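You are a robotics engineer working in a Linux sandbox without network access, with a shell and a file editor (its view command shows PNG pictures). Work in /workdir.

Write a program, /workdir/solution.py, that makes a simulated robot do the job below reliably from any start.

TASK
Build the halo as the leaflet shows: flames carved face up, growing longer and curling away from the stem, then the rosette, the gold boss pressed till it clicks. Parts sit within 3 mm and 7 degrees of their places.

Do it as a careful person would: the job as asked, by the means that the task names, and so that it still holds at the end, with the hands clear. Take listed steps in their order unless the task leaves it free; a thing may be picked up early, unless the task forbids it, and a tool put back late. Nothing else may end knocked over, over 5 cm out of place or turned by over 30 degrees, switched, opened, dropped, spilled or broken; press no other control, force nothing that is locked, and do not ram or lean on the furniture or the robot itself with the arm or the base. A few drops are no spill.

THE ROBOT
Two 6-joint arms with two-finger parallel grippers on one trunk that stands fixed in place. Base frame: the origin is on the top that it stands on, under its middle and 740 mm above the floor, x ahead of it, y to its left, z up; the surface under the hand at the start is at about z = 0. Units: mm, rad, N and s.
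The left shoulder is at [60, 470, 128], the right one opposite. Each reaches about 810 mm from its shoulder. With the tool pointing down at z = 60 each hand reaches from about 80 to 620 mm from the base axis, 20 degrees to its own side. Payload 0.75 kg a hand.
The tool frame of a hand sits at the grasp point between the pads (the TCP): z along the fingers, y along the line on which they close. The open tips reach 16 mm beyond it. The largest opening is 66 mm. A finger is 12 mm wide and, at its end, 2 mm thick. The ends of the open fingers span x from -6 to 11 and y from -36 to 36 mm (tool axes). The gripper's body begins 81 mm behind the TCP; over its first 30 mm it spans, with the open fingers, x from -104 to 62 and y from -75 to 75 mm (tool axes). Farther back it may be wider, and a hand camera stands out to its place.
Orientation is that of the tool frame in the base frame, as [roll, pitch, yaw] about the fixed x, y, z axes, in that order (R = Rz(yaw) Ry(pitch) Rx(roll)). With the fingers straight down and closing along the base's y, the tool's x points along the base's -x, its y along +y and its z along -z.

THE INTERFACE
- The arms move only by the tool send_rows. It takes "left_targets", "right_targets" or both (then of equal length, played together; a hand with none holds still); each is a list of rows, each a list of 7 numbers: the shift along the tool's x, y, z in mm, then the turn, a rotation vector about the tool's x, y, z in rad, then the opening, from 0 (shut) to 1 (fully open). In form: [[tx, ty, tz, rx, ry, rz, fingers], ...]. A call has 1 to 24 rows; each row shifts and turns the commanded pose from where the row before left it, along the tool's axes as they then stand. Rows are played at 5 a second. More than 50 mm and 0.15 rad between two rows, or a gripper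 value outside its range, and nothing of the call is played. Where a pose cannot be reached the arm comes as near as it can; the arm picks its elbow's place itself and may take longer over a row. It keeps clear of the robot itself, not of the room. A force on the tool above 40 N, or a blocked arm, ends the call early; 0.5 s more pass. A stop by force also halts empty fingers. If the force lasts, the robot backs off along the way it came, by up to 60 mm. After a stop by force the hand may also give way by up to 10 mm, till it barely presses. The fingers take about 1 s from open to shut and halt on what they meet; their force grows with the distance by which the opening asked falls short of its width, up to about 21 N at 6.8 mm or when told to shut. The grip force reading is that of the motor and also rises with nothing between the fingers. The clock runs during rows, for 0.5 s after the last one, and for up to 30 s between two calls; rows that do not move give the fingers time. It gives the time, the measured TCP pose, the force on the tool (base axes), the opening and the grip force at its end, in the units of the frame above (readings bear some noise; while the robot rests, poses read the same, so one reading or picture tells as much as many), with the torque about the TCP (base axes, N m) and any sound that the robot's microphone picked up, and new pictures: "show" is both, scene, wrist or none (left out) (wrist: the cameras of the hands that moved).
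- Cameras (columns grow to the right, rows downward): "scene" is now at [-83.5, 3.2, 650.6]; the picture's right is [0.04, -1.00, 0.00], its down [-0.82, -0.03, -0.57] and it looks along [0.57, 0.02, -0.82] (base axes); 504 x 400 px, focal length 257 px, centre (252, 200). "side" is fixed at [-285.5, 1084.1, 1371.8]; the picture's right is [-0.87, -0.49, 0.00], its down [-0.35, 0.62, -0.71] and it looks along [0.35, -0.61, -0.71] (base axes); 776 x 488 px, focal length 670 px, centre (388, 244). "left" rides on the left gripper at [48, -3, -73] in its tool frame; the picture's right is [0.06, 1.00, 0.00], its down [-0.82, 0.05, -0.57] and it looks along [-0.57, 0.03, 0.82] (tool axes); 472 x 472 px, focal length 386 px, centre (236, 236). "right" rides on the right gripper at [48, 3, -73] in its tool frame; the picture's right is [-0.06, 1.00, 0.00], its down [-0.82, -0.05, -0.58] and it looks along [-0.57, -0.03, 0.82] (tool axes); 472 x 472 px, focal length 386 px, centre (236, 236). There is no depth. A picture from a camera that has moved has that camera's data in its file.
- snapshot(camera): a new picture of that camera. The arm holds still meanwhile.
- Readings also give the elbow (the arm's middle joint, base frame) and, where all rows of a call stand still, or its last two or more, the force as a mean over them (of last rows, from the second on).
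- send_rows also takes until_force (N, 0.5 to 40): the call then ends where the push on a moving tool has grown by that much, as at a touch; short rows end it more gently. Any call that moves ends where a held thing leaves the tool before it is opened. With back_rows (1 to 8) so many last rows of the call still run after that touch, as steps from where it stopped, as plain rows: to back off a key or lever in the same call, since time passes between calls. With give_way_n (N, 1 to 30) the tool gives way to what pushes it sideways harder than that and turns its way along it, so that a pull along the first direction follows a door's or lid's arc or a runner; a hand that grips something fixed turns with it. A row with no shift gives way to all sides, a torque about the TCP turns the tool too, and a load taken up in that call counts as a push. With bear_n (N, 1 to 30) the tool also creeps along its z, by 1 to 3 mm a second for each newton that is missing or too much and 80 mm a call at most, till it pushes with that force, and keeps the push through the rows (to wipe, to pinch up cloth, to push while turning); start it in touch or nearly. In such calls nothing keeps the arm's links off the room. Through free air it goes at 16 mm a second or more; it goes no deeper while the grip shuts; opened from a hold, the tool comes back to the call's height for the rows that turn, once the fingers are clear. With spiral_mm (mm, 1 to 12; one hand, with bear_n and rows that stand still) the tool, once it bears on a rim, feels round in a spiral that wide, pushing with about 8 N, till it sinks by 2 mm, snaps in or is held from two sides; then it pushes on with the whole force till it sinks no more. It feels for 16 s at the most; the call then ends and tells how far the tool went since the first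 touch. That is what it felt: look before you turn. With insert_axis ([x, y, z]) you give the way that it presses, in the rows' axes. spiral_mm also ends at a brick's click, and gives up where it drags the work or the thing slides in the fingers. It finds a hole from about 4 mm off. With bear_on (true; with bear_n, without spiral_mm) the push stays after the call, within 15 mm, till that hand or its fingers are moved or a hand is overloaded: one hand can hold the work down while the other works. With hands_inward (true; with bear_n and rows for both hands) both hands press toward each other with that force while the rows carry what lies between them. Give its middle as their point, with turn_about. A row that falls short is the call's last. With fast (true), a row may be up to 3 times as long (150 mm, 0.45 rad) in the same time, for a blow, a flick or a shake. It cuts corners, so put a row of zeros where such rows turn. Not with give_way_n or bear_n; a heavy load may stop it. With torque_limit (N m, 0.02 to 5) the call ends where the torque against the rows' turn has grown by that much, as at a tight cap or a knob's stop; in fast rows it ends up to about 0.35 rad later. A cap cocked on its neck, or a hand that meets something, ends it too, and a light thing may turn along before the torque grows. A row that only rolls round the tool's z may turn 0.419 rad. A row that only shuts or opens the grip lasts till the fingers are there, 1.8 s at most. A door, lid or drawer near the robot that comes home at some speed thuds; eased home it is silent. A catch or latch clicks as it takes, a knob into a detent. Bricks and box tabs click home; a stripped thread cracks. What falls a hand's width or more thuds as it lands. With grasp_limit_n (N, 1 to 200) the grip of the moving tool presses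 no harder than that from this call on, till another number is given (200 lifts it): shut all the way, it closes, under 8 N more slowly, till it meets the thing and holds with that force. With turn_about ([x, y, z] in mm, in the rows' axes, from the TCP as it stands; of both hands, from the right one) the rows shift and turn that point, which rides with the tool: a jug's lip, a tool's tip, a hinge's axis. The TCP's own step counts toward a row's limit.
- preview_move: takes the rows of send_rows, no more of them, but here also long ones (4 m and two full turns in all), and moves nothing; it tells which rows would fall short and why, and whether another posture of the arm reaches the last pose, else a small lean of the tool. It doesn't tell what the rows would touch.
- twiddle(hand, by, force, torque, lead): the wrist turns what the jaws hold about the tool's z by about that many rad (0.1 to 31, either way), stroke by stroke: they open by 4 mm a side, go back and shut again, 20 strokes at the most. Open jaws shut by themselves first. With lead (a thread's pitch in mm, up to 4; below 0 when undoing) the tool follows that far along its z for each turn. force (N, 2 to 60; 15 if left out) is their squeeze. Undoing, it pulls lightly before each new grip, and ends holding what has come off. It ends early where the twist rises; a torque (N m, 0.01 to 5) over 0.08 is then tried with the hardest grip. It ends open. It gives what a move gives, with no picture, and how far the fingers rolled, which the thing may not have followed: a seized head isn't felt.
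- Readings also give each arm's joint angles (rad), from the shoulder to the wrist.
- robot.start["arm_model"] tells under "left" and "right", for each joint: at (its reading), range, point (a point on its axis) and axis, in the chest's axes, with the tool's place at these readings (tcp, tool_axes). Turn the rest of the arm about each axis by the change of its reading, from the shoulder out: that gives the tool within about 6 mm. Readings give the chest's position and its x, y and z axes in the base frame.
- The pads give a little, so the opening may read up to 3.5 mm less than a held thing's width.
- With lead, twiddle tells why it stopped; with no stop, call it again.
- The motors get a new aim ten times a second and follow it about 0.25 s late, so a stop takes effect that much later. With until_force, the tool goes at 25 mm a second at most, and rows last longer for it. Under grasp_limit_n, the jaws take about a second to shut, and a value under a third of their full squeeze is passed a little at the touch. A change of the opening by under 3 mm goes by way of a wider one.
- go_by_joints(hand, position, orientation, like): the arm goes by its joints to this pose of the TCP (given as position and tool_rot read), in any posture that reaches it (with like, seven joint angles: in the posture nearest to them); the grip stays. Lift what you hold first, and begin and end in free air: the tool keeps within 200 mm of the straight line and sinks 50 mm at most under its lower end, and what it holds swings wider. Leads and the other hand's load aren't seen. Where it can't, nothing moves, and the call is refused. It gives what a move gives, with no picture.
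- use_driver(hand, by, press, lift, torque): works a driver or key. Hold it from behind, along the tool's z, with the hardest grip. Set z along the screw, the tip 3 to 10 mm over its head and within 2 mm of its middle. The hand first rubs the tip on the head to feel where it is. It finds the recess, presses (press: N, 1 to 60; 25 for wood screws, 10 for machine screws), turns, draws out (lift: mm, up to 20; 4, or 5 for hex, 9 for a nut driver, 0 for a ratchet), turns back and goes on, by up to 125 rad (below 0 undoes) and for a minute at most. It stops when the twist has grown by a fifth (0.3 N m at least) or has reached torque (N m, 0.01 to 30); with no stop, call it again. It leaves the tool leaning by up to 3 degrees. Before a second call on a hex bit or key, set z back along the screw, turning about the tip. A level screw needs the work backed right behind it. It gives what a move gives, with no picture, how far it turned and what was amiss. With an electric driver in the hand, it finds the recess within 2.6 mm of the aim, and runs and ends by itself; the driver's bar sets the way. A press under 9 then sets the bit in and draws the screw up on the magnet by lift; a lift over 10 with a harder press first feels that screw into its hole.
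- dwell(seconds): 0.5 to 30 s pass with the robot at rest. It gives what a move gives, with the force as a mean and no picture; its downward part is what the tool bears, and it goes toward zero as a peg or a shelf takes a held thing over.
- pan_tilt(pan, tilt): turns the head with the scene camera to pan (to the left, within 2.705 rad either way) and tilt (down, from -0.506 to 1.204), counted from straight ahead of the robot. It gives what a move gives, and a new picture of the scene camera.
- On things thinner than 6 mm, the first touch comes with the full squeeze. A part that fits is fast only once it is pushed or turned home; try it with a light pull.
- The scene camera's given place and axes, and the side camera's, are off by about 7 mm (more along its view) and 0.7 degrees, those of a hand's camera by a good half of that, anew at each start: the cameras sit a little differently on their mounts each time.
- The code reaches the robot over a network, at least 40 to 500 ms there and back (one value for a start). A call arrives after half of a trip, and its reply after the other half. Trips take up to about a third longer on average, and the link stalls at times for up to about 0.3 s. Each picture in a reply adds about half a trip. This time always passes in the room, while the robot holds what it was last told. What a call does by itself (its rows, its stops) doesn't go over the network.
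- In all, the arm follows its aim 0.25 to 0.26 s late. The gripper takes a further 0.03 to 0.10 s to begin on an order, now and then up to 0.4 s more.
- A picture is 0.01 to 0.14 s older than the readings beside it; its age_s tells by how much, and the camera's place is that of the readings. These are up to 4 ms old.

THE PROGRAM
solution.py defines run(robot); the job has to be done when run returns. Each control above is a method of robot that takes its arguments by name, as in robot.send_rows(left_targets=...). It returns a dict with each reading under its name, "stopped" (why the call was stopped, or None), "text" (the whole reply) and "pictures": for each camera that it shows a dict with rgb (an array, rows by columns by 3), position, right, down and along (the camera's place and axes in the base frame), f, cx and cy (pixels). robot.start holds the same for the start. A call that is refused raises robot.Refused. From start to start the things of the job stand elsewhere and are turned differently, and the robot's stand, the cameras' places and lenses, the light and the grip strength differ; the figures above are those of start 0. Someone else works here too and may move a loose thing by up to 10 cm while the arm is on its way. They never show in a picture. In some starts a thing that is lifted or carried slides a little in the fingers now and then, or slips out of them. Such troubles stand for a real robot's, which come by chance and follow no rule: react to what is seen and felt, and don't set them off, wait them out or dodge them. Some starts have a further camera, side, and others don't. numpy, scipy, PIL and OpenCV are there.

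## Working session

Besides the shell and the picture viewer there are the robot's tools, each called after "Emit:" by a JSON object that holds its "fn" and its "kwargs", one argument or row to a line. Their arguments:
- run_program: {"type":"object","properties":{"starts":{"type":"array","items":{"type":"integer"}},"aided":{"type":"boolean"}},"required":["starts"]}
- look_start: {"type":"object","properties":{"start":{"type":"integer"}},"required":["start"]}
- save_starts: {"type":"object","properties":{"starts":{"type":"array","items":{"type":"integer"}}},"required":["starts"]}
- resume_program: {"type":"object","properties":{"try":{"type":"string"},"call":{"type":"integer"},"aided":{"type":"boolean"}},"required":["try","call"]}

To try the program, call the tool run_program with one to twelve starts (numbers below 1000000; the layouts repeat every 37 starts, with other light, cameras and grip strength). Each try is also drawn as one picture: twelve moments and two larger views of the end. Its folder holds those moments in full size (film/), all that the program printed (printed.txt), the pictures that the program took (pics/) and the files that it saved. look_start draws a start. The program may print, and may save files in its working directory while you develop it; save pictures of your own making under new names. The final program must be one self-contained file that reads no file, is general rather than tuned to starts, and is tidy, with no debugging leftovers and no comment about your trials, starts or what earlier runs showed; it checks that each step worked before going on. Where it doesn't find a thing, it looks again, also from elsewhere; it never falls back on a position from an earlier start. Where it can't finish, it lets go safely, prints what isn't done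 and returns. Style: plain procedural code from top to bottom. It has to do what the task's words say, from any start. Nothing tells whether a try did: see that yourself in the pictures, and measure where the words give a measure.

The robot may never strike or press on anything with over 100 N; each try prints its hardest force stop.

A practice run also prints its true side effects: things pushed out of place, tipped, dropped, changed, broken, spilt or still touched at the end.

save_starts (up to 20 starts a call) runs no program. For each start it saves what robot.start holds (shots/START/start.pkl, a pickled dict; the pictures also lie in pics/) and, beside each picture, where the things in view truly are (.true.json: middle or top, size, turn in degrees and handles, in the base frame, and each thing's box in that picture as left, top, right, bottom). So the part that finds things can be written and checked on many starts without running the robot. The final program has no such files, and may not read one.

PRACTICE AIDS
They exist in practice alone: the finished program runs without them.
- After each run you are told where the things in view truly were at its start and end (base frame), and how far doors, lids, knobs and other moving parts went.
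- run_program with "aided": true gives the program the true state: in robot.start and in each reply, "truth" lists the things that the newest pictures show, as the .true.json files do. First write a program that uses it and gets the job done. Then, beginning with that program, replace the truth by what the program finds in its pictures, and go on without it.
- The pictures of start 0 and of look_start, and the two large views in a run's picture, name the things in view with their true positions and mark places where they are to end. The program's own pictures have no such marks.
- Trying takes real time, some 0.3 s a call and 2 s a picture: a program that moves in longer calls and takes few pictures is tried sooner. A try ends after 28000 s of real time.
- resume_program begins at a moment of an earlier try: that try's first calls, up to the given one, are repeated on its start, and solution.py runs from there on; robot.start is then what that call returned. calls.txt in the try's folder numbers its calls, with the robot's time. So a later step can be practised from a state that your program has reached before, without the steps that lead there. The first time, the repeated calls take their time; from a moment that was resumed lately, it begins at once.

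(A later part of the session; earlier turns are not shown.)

```bash
cd /workdir && cat runs/014_start24/log.txt | cut -c1-200 | sed -n 1,260p
```

```text
1 l t2 [247.1 430.6 215.5] F [6.7, -0.2, 2.9] op 66.0    
    miss [0.6 0.6 1.5 | 0.2 -0.6 0.2]
2 r t5 [ 246.9 -429.2  214.7] F [6.0, 0.6, 4.7] op 65.8    
    miss [0.4 0.8 0.7 | -0.0 -0.6 -0.5]
3 head
4 l t11 [233.   27.9 164.9] F [-7.5, 19.4, -7.0] op 66.0 P   
    miss [0.3 -1.0 0.1 | 0.5 -0.6 -0.1]
   disc 491 0.82 [9.0 -18.8 -1.9 | -2.3 -5.1 -1.4]
   cal 0.08 [ 0.  -0.2  0.1 -5.4  0.9  0.4 -0.   0.1 -0.7  0.  -0.1 -0.  -0.   0.  -0.   0.   0.   0.   0.   0.   0.   0.  -0.   0. ] [233.1 -13.7  34.5]
5 l t17 [168.8  -0.6  83.3] F [2.3, -14.8, 0.0] op 66.0 P   
    miss [2.5 0.6 -3.4 | 0.6 -0.9 -0.2]
   disc 442 0.95 [1.6 4.2 0.1 | 0.4 -0.4 0.2]
   cal 0.1 [ 0.  -0.1 -0.4 -5.3  0.9  0.2 -1.8 -1.1 -0.2  0.3 -0.3 -0.2 -0.   0.  -0.   0.  -0.   0.  -0.  -0.  -0.  -0.   0.  -0. ] [231.5 -14.2  34.8]
6 l t23 [213.6 -37.4 104.1] F [-4.2, 10.0, -2.5] op 66.0 P   
    miss [1.0 1.0 -2.0 | 0.3 -0.6 -0.1]
   disc 486 0.92 [1.4 -1.4 0.5 | -0.8 -0.2 0.1]
   cal 0.46 [ 0.  -0.1 -0.4 -5.3  1.2 -1.  -2.  -1.3  0.7  0.2 -0.3 -0.2 -0.   0.   0.  -0.   0.  -0.   0.   0.  -0.   0.   0.   0. ] [232.1 -12.1  35.9]
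7 l t30 [233.1   0.9  86.3] F [-4.2, 14.3, -3.1] op 66.0    
8 l t32 [238.4   5.1  83.9] F [-2.9, 7.0, -1.3] op 66.0 P   
    miss [1.5 0.1 -0.3 | 0.4 -0.7 0.1]
   disc 458 0.9 [0.0 -0.4 0.1 | 0.1 0.1 0.0]
   cal 0.46 [ 0.  -0.2 -0.3 -5.3  1.2 -1.1 -2.4 -1.4  0.9  0.2 -0.3 -0.2  0.  -0.   0.  -0.   0.  -0.   0.  -0.   0.  -0.  -0.  -0. ] [232.2 -12.   36. ]
9 l t39 [266.6 -44.4  96. ] F [-7.7, 19.6, -3.1] op 66.0 P   
    miss [-0.4 -0.3 0.9 | 0.2 -0.3 -0.0]
   disc 429 0.88 [-0.3 0.1 0.1 | -0.1 -0.0 -0.0]
   cal 0.45 [ 0.  -0.2 -0.3 -5.3  1.2 -1.1 -2.4 -1.4  0.7  0.2 -0.3 -0.2  0.  -0.   0.  -0.  -0.  -0.   0.  -0.  -0.  -0.  -0.  -0. ] [232.1 -11.9  36.1]
10 l t46 [246.8 310.4 183.8] F [5.6, -5.5, 2.1] op 66.0    
11 l t50 [246.3 429.4 213.1] F [1.5, -0.7, -3.8] op 66.0    
    miss [-0.2 -0.6 -0.9 | -0.1 -0.4 0.3]
12 r t55 [217.9 -48.9 163.1] F [-5.1, -16.0, -4.7] op 65.8 P   
    miss [1.4 0.1 -0.7 | -0.4 -0.6 -0.1]
   disc 518 0.8 [27.8 -1.4 -2.3 | -2.0 -3.6 2.3]
   cal 0.41 [ 1.2 -0.2 -0.2 -5.3  1.2 -1.1 -2.5 -1.5  0.7  0.2 -0.3 -0.2 -1.6 -0.4  0.4  3.5  1.9 -0.2 -0.5 -0.9 -1.3  0.1  0.1  0. ] [241.8  -8.3  37.2]
13 r t62 [272.8 -63.4  85.4] F [5.3, 10.8, -0.5] op 65.8 P   
    miss [-1.4 -1.6 -0.3 | -0.6 -0.5 -0.2]
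   disc 393 0.81 [1.8 -3.1 -1.0 | 0.2 0.8 -0.2]
   cal 0.47 [ 1.9 -0.2 -0.2 -5.3  1.2 -1.1 -2.5 -1.5  0.7  0.2 -0.3 -0.2 -1.8 -0.6  0.2  3.   2.  -1.1 -1.9  0.7  2.7  0.  -0.  -0.1] [247.8  -5.9  38. ]
14 r t68 [261.9  -2.  103.2] F [-0.3, 1.2, 1.5] op 65.8 P   
    miss [2.8 -2.8 -1.9 | -0.5 -0.8 0.2]
   disc 554 0.91 [1.0 -2.9 -0.5 | -0.2 0.6 -0.1]
   cal 0.53 [ 1.9 -0.3 -0.2 -5.2  1.2 -1.  -2.4 -1.5  0.8  0.2 -0.3 -0.2 -1.6 -1.   0.9  3.   1.3 -0.9 -3.7  1.7  1.5  0.3  0.1  0. ] [248.1  -5.7  37.9]
15 r t76 [226.2 -26.1  85.3] F [-3.6, -8.8, 0.1] op 65.8    
16 r t78 [221.7 -26.8  83.5] F [-2.7, -5.3, -0.5] op 65.8 P   
    miss [1.8 -0.7 0.3 | -0.2 -0.3 -0.2]
   disc 420 0.97 [-0.1 -0.4 0.7 | -0.0 0.3 -0.0]
   cal 0.59 [ 2.  -0.3 -0.2 -5.2  1.1 -0.8 -2.3 -1.5  0.8  0.2 -0.2 -0.2 -1.6 -0.8  0.6  2.9  1.3 -0.9 -3.5  1.4  1.5  0.2  0.1  0.1] [249.2  -5.1  37.8]
17 r t86 [225.1  32.6  93.7] F [-4.4, -16.3, -3.6] op 65.8 P   
    miss [3.3 -2.4 -0.3 | -0.4 -0.6 -0.1]
   disc 449 0.92 [0.2 0.1 0.5 | -0.1 0.2 0.0]
   cal 0.62 [ 2.1 -0.3 -0.1 -5.2  1.1 -0.7 -2.3 -1.5  0.9  0.2 -0.2 -0.2 -1.7 -0.7  0.5  2.9  1.3 -0.9 -3.6  1.4  1.7  0.2  0.1  0.1] [250.   -4.7  37.8]
18 r t93 [ 247.2 -427.9  214.4] F [2.2, 0.5, -3.8] op 65.8    
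    miss [0.7 2.1 0.4 | 0.6 -0.4 0.2]
19 head
20 r t98 [ 315.5 -376.3  164.7] F [-5.5, -3.7, -2.7] op 65.8 P   
    miss [-0.0 0.5 1.3 | 0.3 -0.2 -0.1]
   like left short flame 0.95 0.92 208 [ 340.8 -376.2   -1.5]
   like left medium flame 0.86 0.45 95 [ 343.2 -378.4   -5.2]
   like right short flame 0.75 0.36 75 [ 338.3 -377.7   -1.4]
   found left short flame [340.8 -376.2 -1.5 | -2.5 -1.5 126.1]
   like right long flame 0.98 0.99 274 [ 419.4 -279.4   -0.6]
   like right medium flame 0.86 0.43 118 [ 418.3 -286.3    5.2]
   like left long flame 0.81 0.43 123 [ 414.  -282.9   -4.1]
   found right long flame [419.4 -279.4 -0.6 | 0.8 -0.4 -78.3]
21 r t101 [ 251.4 -271.1  162.9] F [-4.3, -6.0, -3.2] op 65.8 P   
    miss [0.1 -0.1 -0.5 | -0.2 -0.1 0.1]
   like crown flame 0.96 0.91 284 [ 286.8 -232.3   -1.9]
   like left long flame 0.79 0.45 136 [ 278.4 -232.6    1.1]
   like right long flame 0.83 0.43 103 [ 282.7 -242.7    9.8]
   found crown flame [286.8 -232.3 -1.9 | -0.7 0.5 -145.2]
   like right tiny flame 0.96 0.93 213 [ 442.1 -156.    -2.3]
   like left tiny flame 0.77 0.34 79 [ 454.  -148.6    0.1]
   like right short flame 0.85 0.53 140 [ 442.9 -155.    -9.4]
   found right tiny flame [442.1 -156.0 -2.3 | -0.4 0.2 10.8]
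22 r t106 [ 392.3 -101.4  156.6] F [-10.6, -13.3, -4.2] op 65.8 P   
    miss [-1.6 -0.8 2.7 | -0.4 0.1 -0.0]
   like rosette 0.98 0.89 244 [431.7 -54.8  -0.9]
   like left short flame 0.66 0.18 44 [439.8 -61.2  -0.8]
   like right short flame 0.68 0.19 47 [424.6 -47.9   2.1]
   found rosette [431.7 -54.8 -0.9 | -0.5 -0.4 -1.5]
23 r t110 [ 246.8 -428.5  213.7] F [6.3, 2.4, 2.9] op 65.8    
    miss [0.3 1.5 -0.3 | 0.2 -0.4 0.0]
24 l t114 [362.3 136.1 156.3] F [-8.4, 10.7, -3.7] op 66.0 P   
    miss [-1.9 0.3 1.3 | 0.2 0.2 0.1]
   like left tiny flame 0.96 0.96 219 [394.6  82.2  -0.5]
   like left short flame 0.81 0.29 74 [393.3  76.2  -8.3]
   like right tiny flame 0.75 0.2 54 [392.9  89.6   1.1]
   found left tiny flame [394.6 82.2 -0.5 | 0.6 -0.2 59.2]
25 l t118 [173.1 206.  162.4] F [2.9, -8.8, 0.2] op 66.0 P   
    miss [0.1 -2.0 -2.2 | 0.2 -0.2 0.1]
   like right medium flame 0.95 0.77 178 [161.5 176.6  -0.6]
   like right short flame 0.78 0.48 90 [166.5 174.5  -4.7]
   like right long flame 0.86 0.38 97 [157.9 176.3  -9.2]
   found right medium flame [161.5 176.6 -0.6 | -2.3 -0.3 -24.4]
   like boss 0.78 1.0 176 [301.  139.1  -2.7]
   like boss 0.62 1.0 179 [301.  139.   -2.6]
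26 l t122 [350.1 296.4 165.9] F [-8.6, 4.5, -3.7] op 66.0 P   
    miss [-1.2 -0.8 1.0 | -0.5 -0.0 -0.1]
   like left medium flame 0.96 0.94 192 [384.5 282.6  -0.3]
   like left long flame 0.87 0.53 124 [390.4 283.9 -10.4]
   like right medium flame 0.79 0.41 90 [387.  275.4  -2.4]
   found left medium flame [384.5 282.6 -0.3 | -0.2 -2.5 -138.8]
27 l t125 [263.4 317.7 166.7] F [8.0, -6.3, 2.0] op 66.0 P   
    miss [1.3 -1.1 1.8 | -0.1 -0.5 0.1]
   like right short flame 0.92 0.98 211 [289.4 301.4  -3.9]
   like right medium flame 0.83 0.48 97 [293.1 303.9 -10.8]
   like right tiny flame 0.76 0.38 61 [284.4 299.1   0.9]
   found right short flame [289.4 301.4 -3.9 | 3.6 -4.7 -150.0]
28 l t128 [161.5 343.4 162.9] F [5.6, -5.8, 2.7] op 66.0 P   
    miss [-1.7 -1.3 -1.8 | -0.2 -0.2 -0.1]
   like left long flame 0.92 0.92 284 [180.5 334.   -2.8]
   like left medium flame 0.78 0.36 77 [180.4 329.6  -3.1]
   like right long flame 0.79 0.35 89 [188.3 329.2  -0.3]
   found left long flame [180.5 334.0 -2.8 | 2.4 -4.2 -89.3]
   like boss 0.82 0.99 193 [300.6 136.6  -3.9]
   found boss [300.6 136.6 -3.9 | -0.5 -1.1 7.6]
29 l t132 [211.7 458.3 162.8] F [-5.9, -0.3, -3.6] op 66.0 P   
    miss [-2.2 -1.0 -1.8 | -0.1 0.3 0.2]
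   like boss 0.76 0.6 107 [236.6 447.8  19.8]
   like boss 0.69 0.47 88 [240.3 446.8   4. ]
## 29 site [200.0 0.0 0.0 | 0.0 0.0 18.0]
30 l t139 [245.4 429.3 214. ] F [1.8, -0.2, -2.8] op 66.0    
    miss [-1.1 -0.7 -0.0 | -0.1 -0.4 0.2]
31 head
## 31 pick disc right [3.0 1.7 36.0 | 0.0 0.0 30.0]
32 r t147 [251.7  -6.3  51.1] F [1.2, 1.2, 3.6] op 25.0 P   
    miss [0.8 -1.1 1.1 | -0.2 -0.4 0.0]
   sight disc 226 1.0 [0.4 -0.8 0.3 | -0.1 0.1 -0.0]
33 r t150 [254.9  -7.4  19.7] F [0.7, 2.0, 2.7] op 25.0    
    miss [4.0 -2.3 -0.6 | -0.3 -0.5 0.3]
34 r t152 [253.6  -6.9  19.7] F [-1.2, -1.5, 4.1] op 7.0    
35 r t154 [253.1  -8.4  48.4] F [2.3, 4.6, -7.8] op 7.0 P   
    miss [1.3 -2.8 -7.1 | -0.9 -0.1 -0.2]
   hold 71 0.91 [2.3 -3.7 0.1 | 0.0 -0.3 -0.5] vs grasp [1.2 -0.4 0.7 | 0.4 -0.3 -0.7]
## 35 put disc right [200.0 0.0 0.0 | 0.0 0.0 18.0]
36 r t156 [202.1  -2.5  59.7] F [-1.8, -6.4, -0.4] op 0.0 P  STOP stopped in row 8 (right hand): the held thing left the tool; the commanded pose is now the measured one 
    miss [1.6 -1.8 -2.2 | -0.4 -0.2 -0.0]
37 r t160 [ 247.3 -429.2  210.5] F [1.5, 1.8, -3.3] op 0.0    
    miss [0.8 0.8 -3.5 | 2.2 0.3 0.5]
38 head
39 r t168 [227.2 -38.4 170.1] F [-5.3, -17.6, -5.6] op 65.8 P   
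    miss [1.8 -0.7 6.5 | 1.3 0.2 0.1]
   disc 523 0.8 [0.2 0.3 0.3 | -0.1 0.0 2.1]
   cal 0.59 [ 2.2 -0.3 -0.1 -5.2  1.1 -0.7 -2.3 -1.5  0.9  0.2 -0.2 -0.2 -1.7 -0.7  0.5  2.9  1.3 -0.9 -3.6  1.4  1.7  0.2  0.1  0.1] [242.5  -1.   32.1]
40 r t175 [274.6 -52.6  91.8] F [6.4, 11.6, 0.2] op 65.8 P   
    miss [0.1 1.2 5.8 | 0.9 0.1 -0.1]
   disc 442 0.89 [-0.2 0.1 -0.4 | -0.2 -0.1 -0.2]
   cal 0.62 [ 2.2 -0.3 -0.1 -5.2  1.1 -0.6 -2.2 -1.5  0.9  0.2 -0.2 -0.2 -1.8 -0.6  0.4  3.   1.3 -0.9 -3.7  1.4  1.6  0.2  0.1  0.1] [242.6  -0.8  32. ]
41 r t183 [253.5   6.1 108.6] F [-1.9, -10.2, -1.6] op 65.8 P   
    miss [0.4 -1.2 3.7 | 0.8 0.2 -0.2]
   disc 552 0.89 [-0.2 -0.2 -0.2 | 0.0 0.1 0.0]
   cal 0.6 [ 2.2 -0.3 -0.1 -5.2  1.1 -0.6 -2.2 -1.5  0.9  0.2 -0.2 -0.2 -1.8 -0.6  0.3  2.9  1.3 -0.9 -3.7  1.4  1.6  0.2  0.1  0.1] [242.7  -0.8  32. ]
42 r t191 [220.2 -17.4  89.2] F [-4.2, -12.6, -2.3] op 65.8    
43 r t193 [216.3 -19.1  87.4] F [-4.1, -13.5, -2.4] op 65.8 P   
    miss [2.2 1.3 4.3 | 0.7 -0.0 0.7]
   disc 433 0.95 [-0.1 -0.3 0.3 | 0.1 0.1 -0.0]
   cal 0.6 [ 2.3 -0.3 -0.1 -5.2  1.1 -0.5 -2.2 -1.5  0.9  0.2 -0.2 -0.1 -1.8 -0.5  0.3  2.9  1.4 -0.9 -3.5  1.4  1.6  0.2  0.1  0.1] [243.   -0.8  31.9]
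44 r t201 [216.7  38.8  97.1] F [-3.1, -14.5, -1.8] op 65.8 P   
    miss [2.3 -1.1 3.4 | 0.7 0.1 0.3]
   disc 428 0.92 [-0.1 0.2 0.5 | -0.1 0.1 0.0]
   cal 0.62 [ 2.3 -0.3 -0.1 -5.2  1.1 -0.4 -2.2 -1.5  0.9  0.2 -0.2 -0.1 -1.8 -0.5  0.2  2.9  1.4 -0.9 -3.5  1.4  1.6  0.2  0.1  0.1] [243.2  -0.6  31.9]
45 r t210 [ 249.6 -431.4  212.1] F [-0.4, 0.4, -4.1] op 65.8    
    miss [3.1 -1.4 -1.9 | 1.4 -0.0 0.3]
46 l t215 [228.6  27.  163.7] F [-6.3, 19.6, -6.0] op 66.0 P   
    miss [1.8 0.9 -1.1 | 0.3 0.3 0.1]
   disc 484 0.84 [-0.2 -0.0 -0.0 | 0.2 -0.3 0.0]
   cal 0.61 [ 2.3 -0.4 -0.1 -5.2  1.1 -0.4 -2.1 -1.5  1.   0.2 -0.2 -0.1 -1.8 -0.5  0.2  2.9  1.4 -0.9 -3.5  1.4  1.6  0.2  0.1  0.1] [243.2  -0.6  31.9]
47 l t222 [178.3  13.   82.1] F [2.1, -14.4, -0.2] op 66.0 P   
    miss [3.2 2.4 -4.5 | 0.9 -0.2 -0.1]
   disc 464 0.97 [0.1 -0.1 0.0 | 0.1 -0.2 0.1]
   cal 0.6 [ 2.3 -0.4 -0.1 -5.2  1.1 -0.5 -2.  -1.5  1.   0.3 -0.3 -0.2 -1.8 -0.6  0.3  2.9  1.4 -1.  -3.6  1.4  1.7  0.2  0.1  0.1] [243.1  -0.8  32. ]
48 l t229 [224.2 -23.3 103.2] F [-4.1, 11.9, -2.0] op 66.0 P   
    miss [-0.1 1.7 -2.9 | 0.2 -0.1 -0.1]
   disc 476 0.91 [-0.2 0.3 -0.2 | -0.3 -0.3 0.1]
   cal 0.62 [ 2.3 -0.3 -0.1 -5.2  1.1 -0.6 -2.2 -1.4  0.8  0.3 -0.2 -0.2 -1.8 -0.6  0.3  2.9  1.3 -1.  -3.6  1.4  1.7  0.2  0.1  0.1] [243.   -0.8  32.1]
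49 l t238 [243.5  14.6  84.8] F [-5.3, 15.1, -1.3] op 66.0    
50 l t241 [248.1  17.7  83.6] F [-2.6, 10.3, 0.7] op 66.0 P   
    miss [1.0 0.4 -0.5 | 0.4 -0.1 0.3]
   disc 483 0.93 [-0.2 -0.0 0.2 | 0.1 0.0 0.0]
   cal 0.61 [ 2.3 -0.3 -0.1 -5.2  1.1 -0.6 -2.2 -1.5  0.9  0.3 -0.2 -0.2 -1.8 -0.6  0.3  2.9  1.4 -1.  -3.6  1.4  1.7  0.2  0.1  0.1] [243.   -0.9  32.1]
51 l t249 [276.6 -31.5  94.9] F [-5.0, 12.2, -1.1] op 66.0 P   
    miss [-1.4 -0.1 -0.3 | -0.0 -0.0 -0.0]
   disc 450 0.85 [-0.0 -0.3 0.1 | -0.2 -0.1 0.0]
   cal 0.61 [ 2.3 -0.3 -0.2 -5.2  1.2 -0.6 -2.2 -1.5  0.9  0.2 -0.2 -0.2 -1.8 -0.6  0.3  2.9  1.3 -1.  -3.6  1.4  1.7  0.2  0.1  0.1] [243.   -0.9  32.1]
52 l t258 [249.2 315.7 182.5] F [6.3, -5.3, 2.1] op 66.0    
53 l t262 [245.4 428.4 213.3] F [1.0, -0.5, -4.3] op 66.0    
    miss [-1.1 -1.6 -0.7 | -0.1 -0.3 -0.1]
54 head
## 54 pick disc right [3.0 1.7 36.0 | 0.0 0.0 30.0]
55 r t269 [244.   -1.6  49.3] F [0.4, 1.8, 4.1] op 24.8 P   
    miss [0.1 -0.4 -0.6 | 0.1 -0.0 0.1]
   sight disc 219 0.99 [0.3 -0.6 0.3 | -0.1 0.1 0.0]
56 r t272 [244.3  -1.1  20.4] F [0.2, 1.6, 4.0] op 24.8    
    miss [0.7 0.2 0.1 | 0.2 -0.1 0.3]
57 r t274 [244.   -1.3  19.6] F [-2.2, -5.1, 4.0] op 7.0    
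58 r t276 [245.    1.2  61.8] F [1.8, 6.1, 1.9] op 0.0 P  STOP stopped in row 8 (right hand): the held thing left the tool; the commanded pose is now the measured one 
    miss [0.5 3.1 6.8 | 1.1 -0.5 0.3]
59 r t278 [245.1   1.1  61.7] F [1.5, -0.7, -0.9] op 16.1    
60 r t281 [245.    1.2 113. ] F [1.1, 1.7, -5.1] op 16.1    
    miss [-0.0 0.1 6.3 | 0.2 -0.1 0.2]
61 r t286 [ 246.9 -431.4  217.2] F [-0.7, 0.1, -6.4] op 16.1    
    miss [0.4 -1.4 3.2 | 0.8 -0.1 -0.2]
62 head
63 l t292 [225.5  32.8 162.6] F [-6.8, 18.4, -6.3] op 66.0 P   
    miss [-1.4 0.6 -1.7 | 0.1 0.4 -0.4]
   disc 480 0.83 [-0.5 -0.0 0.0 | 0.0 -0.2 1.7]
   cal 0.6 [ 2.3 -0.3 -0.2 -5.2  1.2 -0.6 -2.2 -1.5  0.9  0.2 -0.2 -0.2 -1.8 -0.6  0.3  2.9  1.3 -1.  -3.6  1.4  1.7  0.2  0.1  0.1] [243.1   4.9  31.7]
64 l t301 [174.1  18.2  80.1] F [2.5, -14.6, -0.6] op 66.0 P   
    miss [-1.1 2.4 -6.5 | 0.9 0.6 -0.1]
   disc 477 0.98 [0.4 -0.1 -0.1 | 0.1 -0.1 0.0]
   cal 0.6 [ 2.3 -0.3 -0.2 -5.2  1.1 -0.6 -2.1 -1.4  0.8  0.2 -0.3 -0.2 -1.8 -0.6  0.4  2.9  1.3 -1.1 -3.7  1.4  1.7  0.2  0.1  0.1] [243.4   4.8  31.8]
65 l t310 [224.4 -18.8 103.2] F [-1.7, 5.0, 1.1] op 66.0 P   
    miss [-0.1 0.4 -2.5 | -0.0 0.2 -0.1]
   disc 471 0.9 [0.1 -0.3 0.2 | -0.3 -0.2 0.0]
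   cal 0.6 [ 2.3 -0.3 -0.2 -5.2  1.1 -0.7 -2.3 -1.4  0.8  0.2 -0.2 -0.2 -1.8 -0.6  0.4  2.9  1.3 -1.1 -3.7  1.4  1.7  0.2  0.1  0.1] [243.2   4.8  31.9]
66 l t321 [240.7  17.1  84.8] F [-4.6, 15.1, -2.7] op 66.0    
67 l t324 [245.8  21.7  82.2] F [-1.7, 2.9, 0.5] op 66.0 P   
    miss [-1.3 -1.3 -2.0 | 0.1 0.0 -0.5]
   disc 483 0.94 [0.2 -0.2 0.2 | 0.1 0.1 0.0]
   cal 0.6 [ 2.3 -0.3 -0.1 -5.2  1.1 -0.8 -2.3 -1.4  0.8  0.2 -0.2 -0.2 -1.8 -0.6  0.4  2.9  1.3 -1.1 -3.7  1.4  1.7  0.2  0.1  0.1] [243.2   4.8  31.9]
68 l t333 [277.8 -27.8  92.6] F [0.6, -5.1, 2.2] op 66.0 P   
    miss [-0.8 -2.0 -2.4 | -0.3 -0.1 -0.3]
   disc 458 0.86 [-0.1 0.2 0.2 | -0.1 -0.1 0.0]
   cal 0.59 [ 2.3 -0.3 -0.1 -5.2  1.1 -0.8 -2.3 -1.5  0.7  0.2 -0.2 -0.2 -1.8 -0.6  0.4  2.9  1.3 -1.1 -3.7  1.4  1.7  0.2  0.1  0.1] [243.1   4.9  31.9]
69 l t343 [249.8 316.5 181.3] F [6.3, -4.9, 2.4] op 66.0    
70 l t347 [246.2 428.9 211.8] F [1.3, -0.7, -4.8] op 66.0    
    miss [-0.3 -1.1 -2.2 | 0.3 0.3 -0.3]
71 r t352 [226.2 -30.9 166.5] F [-4.8, -18.2, -6.8] op 65.8 P   
    miss [-0.5 0.8 2.7 | 0.1 -0.1 -0.5]
   disc 521 0.79 [0.2 0.4 -1.1 | 1.2 0.6 -0.0]
   cal 0.65 [ 2.2 -0.3 -0.1 -5.2  1.1 -0.8 -2.4 -1.5  0.7  0.2 -0.2 -0.2 -1.7 -0.7  0.4  2.9  1.4 -1.1 -3.6  1.4  1.8  0.2  0.1  0.1] [242.8   4.8  31.9]
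72 r t361 [269.7 -48.7  90.4] F [5.8, 9.8, -0.5] op 65.8 P   
    miss [-5.5 -0.7 4.8 | 0.0 0.3 0.2]
   disc 458 0.9 [0.4 0.1 -0.2 | -0.2 -0.2 -0.1]
   cal 0.67 [ 2.2 -0.3 -0.1 -5.2  1.1 -0.7 -2.3 -1.5  0.8  0.2 -0.2 -0.2 -1.7 -0.7  0.4  2.9  1.3 -1.  -3.7  1.3  1.8  0.2  0.1  0.1] [242.6   4.8  31.8]
73 r t371 [252.4  11.  106.4] F [-1.1, -6.1, 1.1] op 65.8 P   
    miss [-1.0 -2.2 1.3 | -0.0 -0.2 -0.4]
   disc 552 0.89 [0.1 -0.3 -0.4 | 0.0 0.2 0.0]
   cal 0.67 [ 2.2 -0.3 -0.1 -5.2  1.1 -0.7 -2.3 -1.5  0.8  0.2 -0.2 -0.2 -1.7 -0.6  0.4  2.9  1.3 -1.  -3.7  1.4  1.7  0.2  0.1  0.1] [242.9   4.9  31.8]
74 r t382 [218.7 -11.2  87. ] F [-1.9, -6.0, 0.4] op 65.8    
75 r t384 [212.7 -13.2  84.2] F [-4.8, -14.7, -2.7] op 65.8 P   
    miss [-1.6 2.1 1.2 | -0.1 -0.1 0.3]
   disc 439 0.95 [0.2 0.0 0.4 | 0.0 0.0 -0.0]
   cal 0.66 [ 2.2 -0.3 -0.1 -5.2  1.1 -0.7 -2.3 -1.5  0.8  0.2 -0.2 -0.2 -1.7 -0.6  0.4  2.9  1.3 -1.  -3.7  1.4  1.7  0.2  0.1  0.1] [243.    4.9  31.8]
76 r t394 [214.1  43.8  96. ] F [-2.5, -11.8, -1.4] op 65.8 P   
    miss [-0.0 -1.9 2.1 | -0.1 -0.2 -0.2]
   disc 435 0.95 [0.0 0.1 0.5 | -0.1 0.1 -0.0]
   cal 0.67 [ 2.3 -0.3 -0.1 -5.2  1.1 -0.7 -2.3 -1.5  0.8  0.2 -0.2 -0.2 -1.7 -0.6  0.4  2.9  1.3 -1.1 -3.7  1.4  1.7  0.2  0.1  0.1] [243.2   5.1  31.8]
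77 r t404 [ 247.9 -429.7  214.3] F [0.4, 0.3, -5.8] op 65.8    
    miss [1.4 0.3 0.3 | 0.8 -0.1 0.4]
78 head
## 78 pick disc left [-0.0 -3.5 36.0 | -0.0 -0.0 -90.0]
79 l t411 [242.7   7.4  48.6] F [0.7, -0.5, 3.0] op 25.4 P   
    miss [-0.8 1.8 -1.5 | 0.4 -0.1 -0.4]
   sight disc 195 0.97 [0.8 -0.1 0.1 | -0.1 -0.1 -0.0]
80 l t414 [244.9   6.9  20. ] F [1.3, -2.8, 3.8] op 25.4    
    miss [1.0 1.5 -0.1 | 0.3 -0.1 0.2]
81 l t416 [244.3   6.8  19.5] F [-0.1, -0.1, 5.8] op 7.0    
82 l t418 [243.5   7.7  48. ] F [1.3, -2.2, -7.8] op 7.0 P   
    miss [-1.0 1.9 -7.1 | 0.8 0.4 -0.3]
   hold 40 0.67 [1.7 0.2 -0.1 | -0.4 -0.3 0.0] vs grasp [0.6 -0.9 0.4 | -0.7 -0.1 -0.1]
```

View /workdir/start0/pics/000_scene.png

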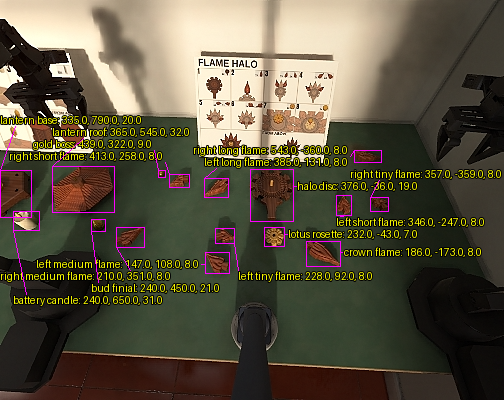

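```bash
cd /workdir && cat runs/014_start24/log.txt | cut -c1-170 | grep -v "^   cal\|^   disc\|   like" | sed -n '155,400p'
```

```text
78 head
## 78 pick disc left [-0.0 -3.5 36.0 | -0.0 -0.0 -90.0]
79 l t411 [242.7   7.4  48.6] F [0.7, -0.5, 3.0] op 25.4 P   
    miss [-0.8 1.8 -1.5 | 0.4 -0.1 -0.4]
   sight disc 195 0.97 [0.8 -0.1 0.1 | -0.1 -0.1 -0.0]
80 l t414 [244.9   6.9  20. ] F [1.3, -2.8, 3.8] op 25.4    
    miss [1.0 1.5 -0.1 | 0.3 -0.1 0.2]
81 l t416 [244.3   6.8  19.5] F [-0.1, -0.1, 5.8] op 7.0    
82 l t418 [243.5   7.7  48. ] F [1.3, -2.2, -7.8] op 7.0 P   
    miss [-1.0 1.9 -7.1 | 0.8 0.4 -0.3]
   hold 40 0.67 [1.7 0.2 -0.1 | -0.4 -0.3 0.0] vs grasp [0.6 -0.9 0.4 | -0.7 -0.1 -0.1]
## 82 put disc left [200.0 0.0 0.0 | 0.0 0.0 18.0]
83 l t421 [200.2   1.9  56.8] F [4.4, -17.0, -2.4] op 7.0 P   
    miss [-0.2 1.6 -5.1 | 0.6 0.1 0.1]
   hold 43 0.68 [0.6 -0.4 -0.6 | -1.4 0.6 -0.2] vs grasp [1.2 -1.3 -0.1 | -2.1 0.4 -0.3]
84 l t424 [199.4   2.1  21.5] F [0.2, -0.4, 1.7] op 7.0    
    miss [0.9 1.3 -1.1 | 0.6 0.1 0.1]
85 l t425 [198.8   1.9  21. ] F [0.0, -1.9, 1.9] op 17.5    
86 l t428 [198.7   2.9  64.4] F [0.3, -0.9, -5.8] op 17.5    
    miss [-0.1 1.0 -1.5 | 0.4 0.0 -0.3]
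87 l t433 [131.6  18.1  86. ] F [1.0, -14.1, 0.0] op 66.1 P   
    miss [-1.2 0.4 -0.6 | 0.2 0.2 -0.0]
88 l t444 [178.5 -18.4 105.4] F [-3.1, 11.4, -1.7] op 66.1 P   
    miss [0.9 1.4 -0.4 | 0.1 -0.1 -0.4]
89 l t455 [197.4  14.2  86.7] F [-1.8, 5.8, -0.2] op 66.1    
90 l t457 [203.1  18.9  84.4] F [-1.5, 6.2, -0.2] op 66.1 P   
    miss [-0.5 -1.2 0.2 | -0.2 0.1 0.1]
91 l t466 [231.5 -30.3  95.4] F [-2.8, 10.4, -1.0] op 66.1 P   
    miss [1.0 0.6 0.2 | 0.1 0.0 0.0]
92 l t477 [238.6 316.4 184.6] F [5.7, -5.6, 1.8] op 66.1    
93 l t481 [245.7 429.1 215.1] F [0.8, -0.5, -6.1] op 66.1    
    miss [-0.8 -0.9 1.1 | 0.0 -0.4 0.0]
94 r t486 [231.5 -87.2  99.4] F [-4.5, -8.6, -0.6] op 65.8    
95 r t489 [231.6 -46.4  86.9] F [-4.0, -8.3, 0.1] op 65.8 P   
    miss [-2.4 -1.1 1.1 | -0.1 0.1 0.0]
96 r t501 [205.3  10.  103.3] F [-1.8, -10.6, -1.5] op 65.8 P   
    miss [-0.8 -3.0 -1.7 | -0.4 0.1 -0.1]
97 r t515 [170.7 -14.   85. ] F [-2.9, -11.4, -1.6] op 65.8    
98 r t517 [167.9 -15.4  83.1] F [-1.8, -7.2, 0.5] op 65.8 P   
    miss [-1.6 2.4 0.3 | 0.1 -0.2 0.2]
99 r t529 [164.2  39.7  94. ] F [-2.0, -11.0, 0.1] op 65.8 P   
    miss [0.8 -2.3 -0.3 | -0.2 -0.0 -0.1]
100 r t540 [ 249.  -430.8  215.9] F [2.0, 0.7, -3.5] op 65.8    
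    miss [2.5 -0.8 1.9 | 1.1 -0.6 0.7]
101 head
## 101 saved disc set
102 head
## 102 pick crown flame right [9.0 0.0 18.5 | 0.0 0.0 180.0]
103 r t548 [ 274.5 -240.4   30.4] F [-0.1, -0.1, 3.3] op 56.8 P   
    miss [-2.3 -0.2 -1.9 | -0.2 1.0 -0.3]
   sight crown flame 185 0.89 [0.1 0.2 -0.5 | 0.1 0.9 -0.1]
104 r t550 [ 275.7 -238.9    1.8] F [1.0, 1.2, 4.5] op 56.8    
    miss [-0.9 0.7 -0.2 | 0.2 0.6 -0.2]
105 r t552 [ 276.5 -239.7    1.3] F [-1.3, -0.8, 8.2] op 38.6    
106 r t555 [ 278.7 -236.9   39.8] F [1.4, -0.5, -8.1] op 38.6 P   
    miss [1.7 3.0 3.0 | 0.8 -0.1 -0.0]
   hold 143 0.94 [0.0 0.9 0.2 | 0.0 -0.5 0.3] vs grasp [-0.1 0.9 1.0 | 0.4 -0.1 0.5]
## 106 put crown flame right [308.4 -234.9 0.0 | 0.0 0.0 86.2]
107 r t560 [ 308.9 -220.5   60.8] F [-6.8, -5.4, -0.7] op 38.6    
108 r t561 [ 309.3 -220.7   60.9] F [-4.7, -5.4, -0.9] op 38.6 P   
    miss [0.1 0.3 -0.7 | -0.1 0.0 0.8]
   hold 145 0.95 [-0.0 0.0 -0.0 | -0.1 0.0 -0.0] vs grasp [-0.1 0.9 1.0 | 0.2 -0.0 0.5]
109 r t565 [ 308.3 -219.     2. ] F [0.8, 1.2, 7.1] op 38.6    
    miss [-1.9 3.4 0.3 | 0.4 0.4 0.0]
110 r t566 [ 305.6 -218.5    1.6] F [-2.9, -0.6, 11.5] op 47.9    
111 r t569 [ 309.2 -217.7   48.9] F [-0.5, 1.5, -7.0] op 48.5    
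    miss [3.6 0.9 2.3 | 0.5 -0.7 -0.3]
112 r t574 [ 248.9 -431.6  214.3] F [0.4, 0.0, -5.2] op 48.5    
    miss [2.4 -1.6 0.3 | 0.7 -0.1 0.5]
113 head
## 113 pick crown flame right [16.0 0.0 18.5 | 0.0 0.0 0.0]
114 r t581 [ 311.7 -222.9   31.7] F [1.1, 0.5, 4.5] op 57.6 P   
    miss [0.9 -0.2 -0.7 | 0.0 -0.0 0.3]
   sight crown flame 242 0.94 [2.2 1.2 -1.3 | -0.1 0.1 0.1]
115 r t584 [ 310.  -220.4    1.4] F [0.4, 0.8, 6.5] op 57.4    
    miss [1.9 -0.3 0.2 | -0.3 0.1 0.0]
116 r t586 [ 309.9 -220.1    1.3] F [-2.3, -2.7, 4.0] op 38.4    
117 r t588 [ 308.  -217.7   38.2] F [0.6, 1.4, -6.7] op 38.4 P   
    miss [-1.3 2.6 2.1 | 0.6 0.2 -0.4]
   hold 185 0.92 [-0.5 -3.1 1.0 | 0.2 0.4 0.6] vs grasp [-0.6 -1.4 0.9 | 0.3 0.2 0.7]
## 117 insert crown flame right
118 r t593 [273.2  24.8  62.9] F [-5.8, -17.2, -1.9] op 38.4 P   
    miss [1.6 -1.1 0.5 | -0.3 -0.5 -0.6]
   hold 152 1.0 [0.1 -0.0 -0.2 | -0.1 0.1 0.1] vs grasp [-0.5 -1.4 0.7 | 0.1 0.4 0.7]
   halo 87 0.97 [0.3 -0.4 0.4 | -0.0 -0.1 0.0]
119 r t595 [271.1  26.6  40.6] F [1.0, 2.7, 2.4] op 38.4    
    miss [-0.8 -0.5 0.7 | -0.1 -0.1 -0.4]
120 r t598 [267.6  27.7  21.3] F [1.3, 1.3, 2.5] op 38.4 P   
    miss [-4.6 0.7 -1.3 | 0.1 0.1 0.1]
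## 120 saved crown flame hover
   halo 119 0.99 [-0.1 0.1 0.6 | 0.0 -0.0 0.0]
   off [-4.0 2.0 19.7 | 0.1 0.1 0.1]
121 r t604 [271.9  28.5  12.4] F [-1.3, -2.3, 1.4] op 38.4 P   
   hold 135 1.0 [0.5 -0.1 0.1 | -0.6 0.6 0.1] vs grasp [-0.1 -1.6 0.8 | -0.5 0.9 0.8]
   halo 90 0.99 [0.4 0.4 0.7 | -0.1 -0.1 0.7]
   off [0.6 -0.1 10.7 | -1.4 -0.5 -0.7]
122 r t610 [271.8  29.4   3.2] F [1.1, 3.0, 5.5] op 38.4    
   off [0.9 0.7 1.3 | -1.6 -0.1 -0.2]
123 r t611 [271.7  29.4   2.3] F [-2.6, -8.7, 2.4] op 44.3    
124 r t614 [271.9  29.1  49.8] F [0.3, 1.8, -5.9] op 44.3 P   
    miss [0.4 -0.2 2.8 | -0.0 -0.2 -0.1]
## 124 seated crown flame 169 1.0 [0.5 0.9 -0.5 | -0.2 0.5 0.4]
## 124 saved crown flame done
125 r t618 [ 246.6 -427.8  214.1] F [0.0, 0.7, -4.9] op 44.3    
    miss [0.1 2.2 0.1 | 1.0 -0.1 0.6]
126 head
## 126 pick left long flame left [16.0 -1.2 18.5 | 0.0 0.0 0.0]
127 l t625 [180.6 320.7  32.3] F [-0.4, -0.8, 5.2] op 57.0 P   
    miss [0.7 -1.2 -0.3 | 0.2 -0.3 -0.4]
   sight left long flame 259 0.99 [-1.4 -1.6 -1.0 | 0.1 0.4 0.8]
128 l t628 [179.3 323.7   1. ] F [1.7, -2.8, 2.7] op 57.0    
    miss [1.3 0.8 -0.5 | 0.1 0.0 0.5]
129 l t630 [179.  324.4   1. ] F [-2.3, 2.9, 2.1] op 37.8    
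130 l t632 [178.8 322.1  36.3] F [-0.5, -1.3, -6.1] op 37.8 P   
    miss [0.1 -1.3 -0.3 | 0.0 0.1 -0.1]
   hold 200 1.0 [-2.1 0.6 -0.0 | 0.2 0.4 4.2] vs grasp [-0.6 -0.3 0.4 | 0.2 0.1 3.7]
## 130 insert left long flame left
131 l t638 [244.3  68.8  63.3] F [-3.9, 11.3, -0.9] op 37.8    
132 l t640 [244.6  66.7  63.5] F [-4.2, 9.9, 0.0] op 37.8 P   
    miss [0.2 1.9 1.1 | -0.1 0.0 0.3]
   hold 178 0.99 [0.3 0.2 -0.3 | 0.7 -0.4 0.0] vs grasp [-0.3 -0.1 0.1 | 1.0 -0.2 3.7]
   halo 81 0.91 [-1.4 2.5 -0.1 | -0.0 -0.0 0.2]
133 l t642 [243.6  67.8  41.9] F [0.8, -1.1, 4.7] op 37.8    
    miss [1.7 0.9 1.5 | 0.1 0.2 -0.1]
134 l t644 [243.2  68.1  22.7] F [0.5, -2.1, 4.3] op 37.8 P   
    miss [0.9 1.5 -0.7 | 0.1 0.2 -0.0]
## 134 saved left long flame hover
   halo 60 0.86 [0.2 -0.1 -0.3 | -0.1 -0.0 -0.0]
   off [1.6 0.4 20.3 | 0.2 0.1 0.0]
135 l t650 [240.1  65.9  17.3] F [-3.7, 6.4, 9.1] op 37.8 P   
   hold 130 1.0 [-0.2 -0.1 0.7 | -0.3 1.2 0.2] vs grasp [-0.5 -0.2 0.8 | 0.7 1.0 3.9]
   halo 40 0.78 [-0.1 -0.2 -0.2 | -0.1 -0.0 -0.0]
   off [-2.0 1.7 15.7 | 0.3 1.6 0.2]
136 l t652 [240.   66.3  30.4] F [0.3, -0.4, -6.3] op 37.8    
    miss [0.3 0.3 0.9 | 0.3 0.1 -0.2]
## 136 insert left long flame left
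137 l t655 [240.6  66.8  62.8] F [-4.6, 8.5, -2.1] op 37.8 P   
    miss [-1.6 0.4 0.1 | 0.2 0.3 -0.5]
   hold 170 0.98 [0.2 0.0 -0.4 | 0.3 -0.3 -0.0] vs grasp [-0.3 -0.2 0.4 | 1.0 0.7 3.8]
   halo 72 0.86 [0.1 0.3 -0.1 | -0.0 -0.0 0.1]
138 l t657 [242.5  68.   40.8] F [1.1, -1.2, 3.5] op 37.8    
    miss [0.4 1.1 0.5 | 0.1 0.1 0.0]
139 l t660 [243.4  67.1  23.4] F [1.2, -1.7, 4.0] op 37.8 P   
    miss [0.8 0.7 -0.1 | 0.0 0.0 -0.1]
## 139 saved left long flame hover
   halo 60 0.83 [0.1 0.0 -0.3 | -0.1 -0.0 -0.0]
   off [0.9 -0.2 20.9 | 0.0 -0.0 -0.1]
140 l t665 [241.1  66.9  16.6] F [-2.4, 7.4, 7.9] op 37.8 P   
   hold 137 1.0 [-0.2 -0.1 1.1 | -0.1 2.7 0.2] vs grasp [-0.5 -0.3 1.5 | 0.8 3.4 4.1]
   halo 40 0.8 [-0.1 -0.7 -0.3 | -0.1 -0.0 -0.2]
   off [-0.4 1.9 15.2 | 0.5 2.8 0.2]
141 l t667 [240.7  67.   30.6] F [1.1, 0.4, -7.5] op 37.8    
    miss [-0.1 -0.1 1.8 | -0.0 -0.0 0.1]
## 141 insert left long flame left
142 l t670 [242.6  66.5  63.1] F [-2.5, 7.5, -1.1] op 37.8 P   
    miss [0.1 0.8 0.4 | 0.1 0.2 0.2]
   hold 179 1.0 [0.1 0.0 -0.3 | 0.2 0.0 -0.0] vs grasp [-0.4 -0.2 1.2 | 1.0 3.5 4.0]
   halo 71 0.85 [-0.2 0.3 -0.1 | -0.0 -0.0 0.1]
143 l t672 [243.4  66.6  42.1] F [1.1, -1.9, 2.9] op 37.8    
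    miss [1.2 0.3 2.1 | -0.1 0.2 0.2]
144 l t675 [242.1  65.4  23.7] F [0.5, -1.1, 4.2] op 37.8 P   
    miss [-0.8 -0.5 0.6 | -0.2 -0.1 0.4]
## 144 saved left long flame hover
   halo 61 0.82 [0.2 -0.1 -0.2 | -0.1 0.0 -0.0]
   off [-1.0 0.5 21.6 | -0.2 0.1 0.4]
145 l t681 [241.5  65.6  16.3] F [-1.7, 3.6, 10.8] op 37.8 P   
   hold 135 1.0 [-0.0 0.0 1.0 | 0.2 3.0 0.0] vs grasp [-0.3 -0.2 2.3 | 1.1 6.4 4.1]
   halo 50 0.77 [-0.2 -0.0 -0.1 | -0.1 -0.1 -0.2]
   off [-1.1 1.4 15.2 | 0.5 2.6 0.1]
146 l t683 [241.6  66.5  30. ] F [0.9, 0.4, -6.7] op 37.8    
    miss [0.9 0.6 1.2 | -0.1 -0.2 -0.0]
## 146 put left long flame left [391.8 379.4 0.0 | 0.0 0.0 -15.9]
147 l t688 [404.4 373.2  65.4] F [-5.3, 1.1, -0.8] op 37.8 P   
    miss [0.7 -2.0 3.3 | -0.1 -0.1 0.2]
   hold 226 1.0 [-0.3 -0.1 0.3 | -0.5 0.8 0.2] vs grasp [-0.6 -0.4 2.6 | 0.6 7.2 4.3]
148 l t691 [404.7 375.4  12.1] F [2.2, -1.2, 4.1] op 37.8    
    miss [0.9 1.2 3.5 | 0.2 -0.1 0.4]
149 l t693 [404.6 375.6  11.4] F [1.5, -0.6, 4.3] op 48.0    
150 l t696 [405.  374.2  60.6] F [-0.4, 0.9, -6.8] op 48.0    
    miss [0.3 -1.4 4.2 | -0.4 -0.1 -0.3]
151 l t699 [246.3 427.5 215.7] F [0.7, 0.3, -6.3] op 48.0    
    miss [-0.2 -2.5 1.7 | -0.1 -0.6 -0.2]
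152 head
## 152 pick left long flame left [16.0 -1.2 18.5 | 0.0 0.0 0.0]
153 l t704 [403.4 372.5  35.9] F [1.4, 0.3, 3.9] op 56.3 P   
    miss [-0.4 -2.5 3.3 | -0.1 -0.2 -0.5]
   sight left long flame 274 0.99 [0.9 1.1 0.6 | 0.7 -0.0 2.8]
154 l t707 [405.8 378.5   5.9] F [2.5, -0.2, 4.4] op 56.3    
    miss [0.9 2.3 2.8 | 0.2 -0.2 0.2]
155 l t709 [405.2 378.8   4.7] F [2.8, -0.2, 6.4] op 38.0    
156 l t711 [405.2 376.3  41.2] F [0.0, 0.0, -7.5] op 38.0 P   
    miss [0.1 -0.3 3.0 | 0.2 -0.1 -0.1]
   hold 203 0.99 [-0.8 2.7 -0.3 | 0.6 -0.0 2.4] vs grasp [-0.5 0.1 -2.0 | 0.3 -0.0 2.0]
## 156 insert left long flame left
157 l t716 [241.6  67.7  60.4] F [-4.5, 10.6, -1.6] op 37.9 P   
    miss [-0.8 1.6 -2.2 | 0.4 0.2 -0.5]
   hold 182 1.0 [0.9 -0.7 -1.1 | 0.2 0.3 3.0] vs grasp [0.4 -0.5 -3.0 | 0.6 0.3 5.0]
   halo 76 0.9 [-0.0 -0.0 -0.1 | -0.0 -0.1 0.1]
158 l t718 [240.9  65.9  41.3] F [0.7, -1.4, 3.5] op 37.9    
    miss [-0.8 0.4 -2.2 | 0.3 0.3 -0.0]
159 l t720 [241.6  65.2  26.4] F [0.9, -2.0, 3.3] op 37.9 P   
    miss [-0.6 0.2 -0.4 | 0.1 -0.0 -0.1]
## 159 saved left long flame hover
   halo 52 0.79 [0.1 0.1 -0.2 | -0.1 0.0 0.0]
   off [-0.4 0.6 20.6 | 0.0 -0.1 -0.1]
160 l t726 [241.6  66.3  15.5] F [0.3, -1.5, 3.1] op 37.9 P   
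   hold 145 1.0 [-0.1 0.0 0.3 | 0.1 0.3 0.0] vs grasp [0.3 -0.5 -2.7 | 0.7 0.7 5.0]
   halo 49 0.98 [-0.1 0.4 -0.1 | -0.1 -0.1 0.5]
   off [0.2 0.0 10.3 | 0.8 -0.0 -0.5]
161 l t732 [239.7  67.3   5.3] F [-4.7, 9.9, 8.8] op 37.9    
   off [-0.1 1.5 -0.1 | 1.7 -0.5 0.1]
162 l t734 [240.4  65.9   4.9] F [-1.8, 2.9, 5.6] op 43.7    
163 l t737 [239.7  65.4  50.1] F [1.3, -0.8, -6.1] op 43.8 P   
    miss [-1.2 -0.4 0.3 | -0.0 0.3 0.1]
## 163 seated left long flame 181 1.0 [-1.4 -0.8 0.1 | 0.4 0.1 1.1]
## 163 saved left long flame done
164 l t741 [246.  429.6 214.9] F [1.1, -0.1, -6.2] op 43.8    
    miss [-0.5 -0.4 0.9 | 0.1 -0.3 0.1]
165 head
## 165 pick right long flame right [16.0 1.2 18.5 | 0.0 0.0 0.0]
166 r t747 [ 425.  -291.1   31.1] F [0.5, 0.7, 4.3] op 57.1 P   
    miss [2.0 -1.1 -1.2 | 0.2 0.1 -0.0]
   sight right long flame 265 1.0 [0.3 -0.6 1.1 | 0.1 -0.1 0.6]
167 r t750 [ 422.9 -290.9    3. ] F [0.8, 0.7, 3.3] op 57.1    
    miss [0.3 0.8 -0.6 | 0.3 0.3 0.3]
168 r t752 [ 422.6 -290.2    2.3] F [1.8, 0.9, 6.2] op 38.0    
169 r t754 [ 422.6 -288.3   41.8] F [3.4, 2.0, -4.5] op 38.0 P   
    miss [0.0 1.8 3.4 | 0.3 -0.3 0.6]
   hold 214 0.99 [-2.9 0.1 -0.5 | 0.6 0.4 -3.9] vs grasp [-1.3 -0.2 0.7 | 0.9 0.3 -3.9]
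## 169 insert right long flame right
170 r t759 [271.8 -18.   63.6] F [-5.4, -12.1, -1.0] op 38.0 P   
    miss [1.4 -1.0 1.6 | 0.0 -0.4 -0.4]
   hold 179 1.0 [0.1 -0.3 0.0 | -1.2 -0.2 0.1] vs grasp [-1.2 -0.5 0.7 | -0.3 0.1 -3.8]
   halo 71 0.92 [0.1 -3.4 0.4 | -0.0 -0.0 0.5]
171 r t761 [269.1 -17.2  41.5] F [0.4, 2.7, 4.0] op 38.0    
    miss [-4.4 1.5 1.6 | -0.2 -0.1 0.4]
172 r t764 [267.3 -15.6  23.3] F [0.3, 1.0, 3.1] op 38.0 P   
    miss [-6.0 2.8 0.8 | -0.2 -0.0 0.8]
## 172 saved right long flame hover
   halo 69 0.99 [0.1 -0.4 0.2 | -0.1 -0.0 0.0]
   off [-6.8 1.0 21.8 | -0.2 -0.1 0.8]
173 r t770 [274.  -21.2  17.2] F [-3.1, -5.7, 7.4] op 38.0 P   
   hold 188 0.99 [0.0 0.1 0.2 | 0.3 2.0 -0.0] vs grasp [-1.2 -0.4 0.8 | 0.1 2.1 -3.8]
   halo 69 1.0 [-0.1 -0.1 0.2 | -0.0 0.0 -0.0]
   off [1.3 -2.3 15.2 | -0.9 -0.0 0.1]
174 r t772 [275.4 -21.6  32.2] F [-0.7, 0.1, -6.7] op 38.0    
```

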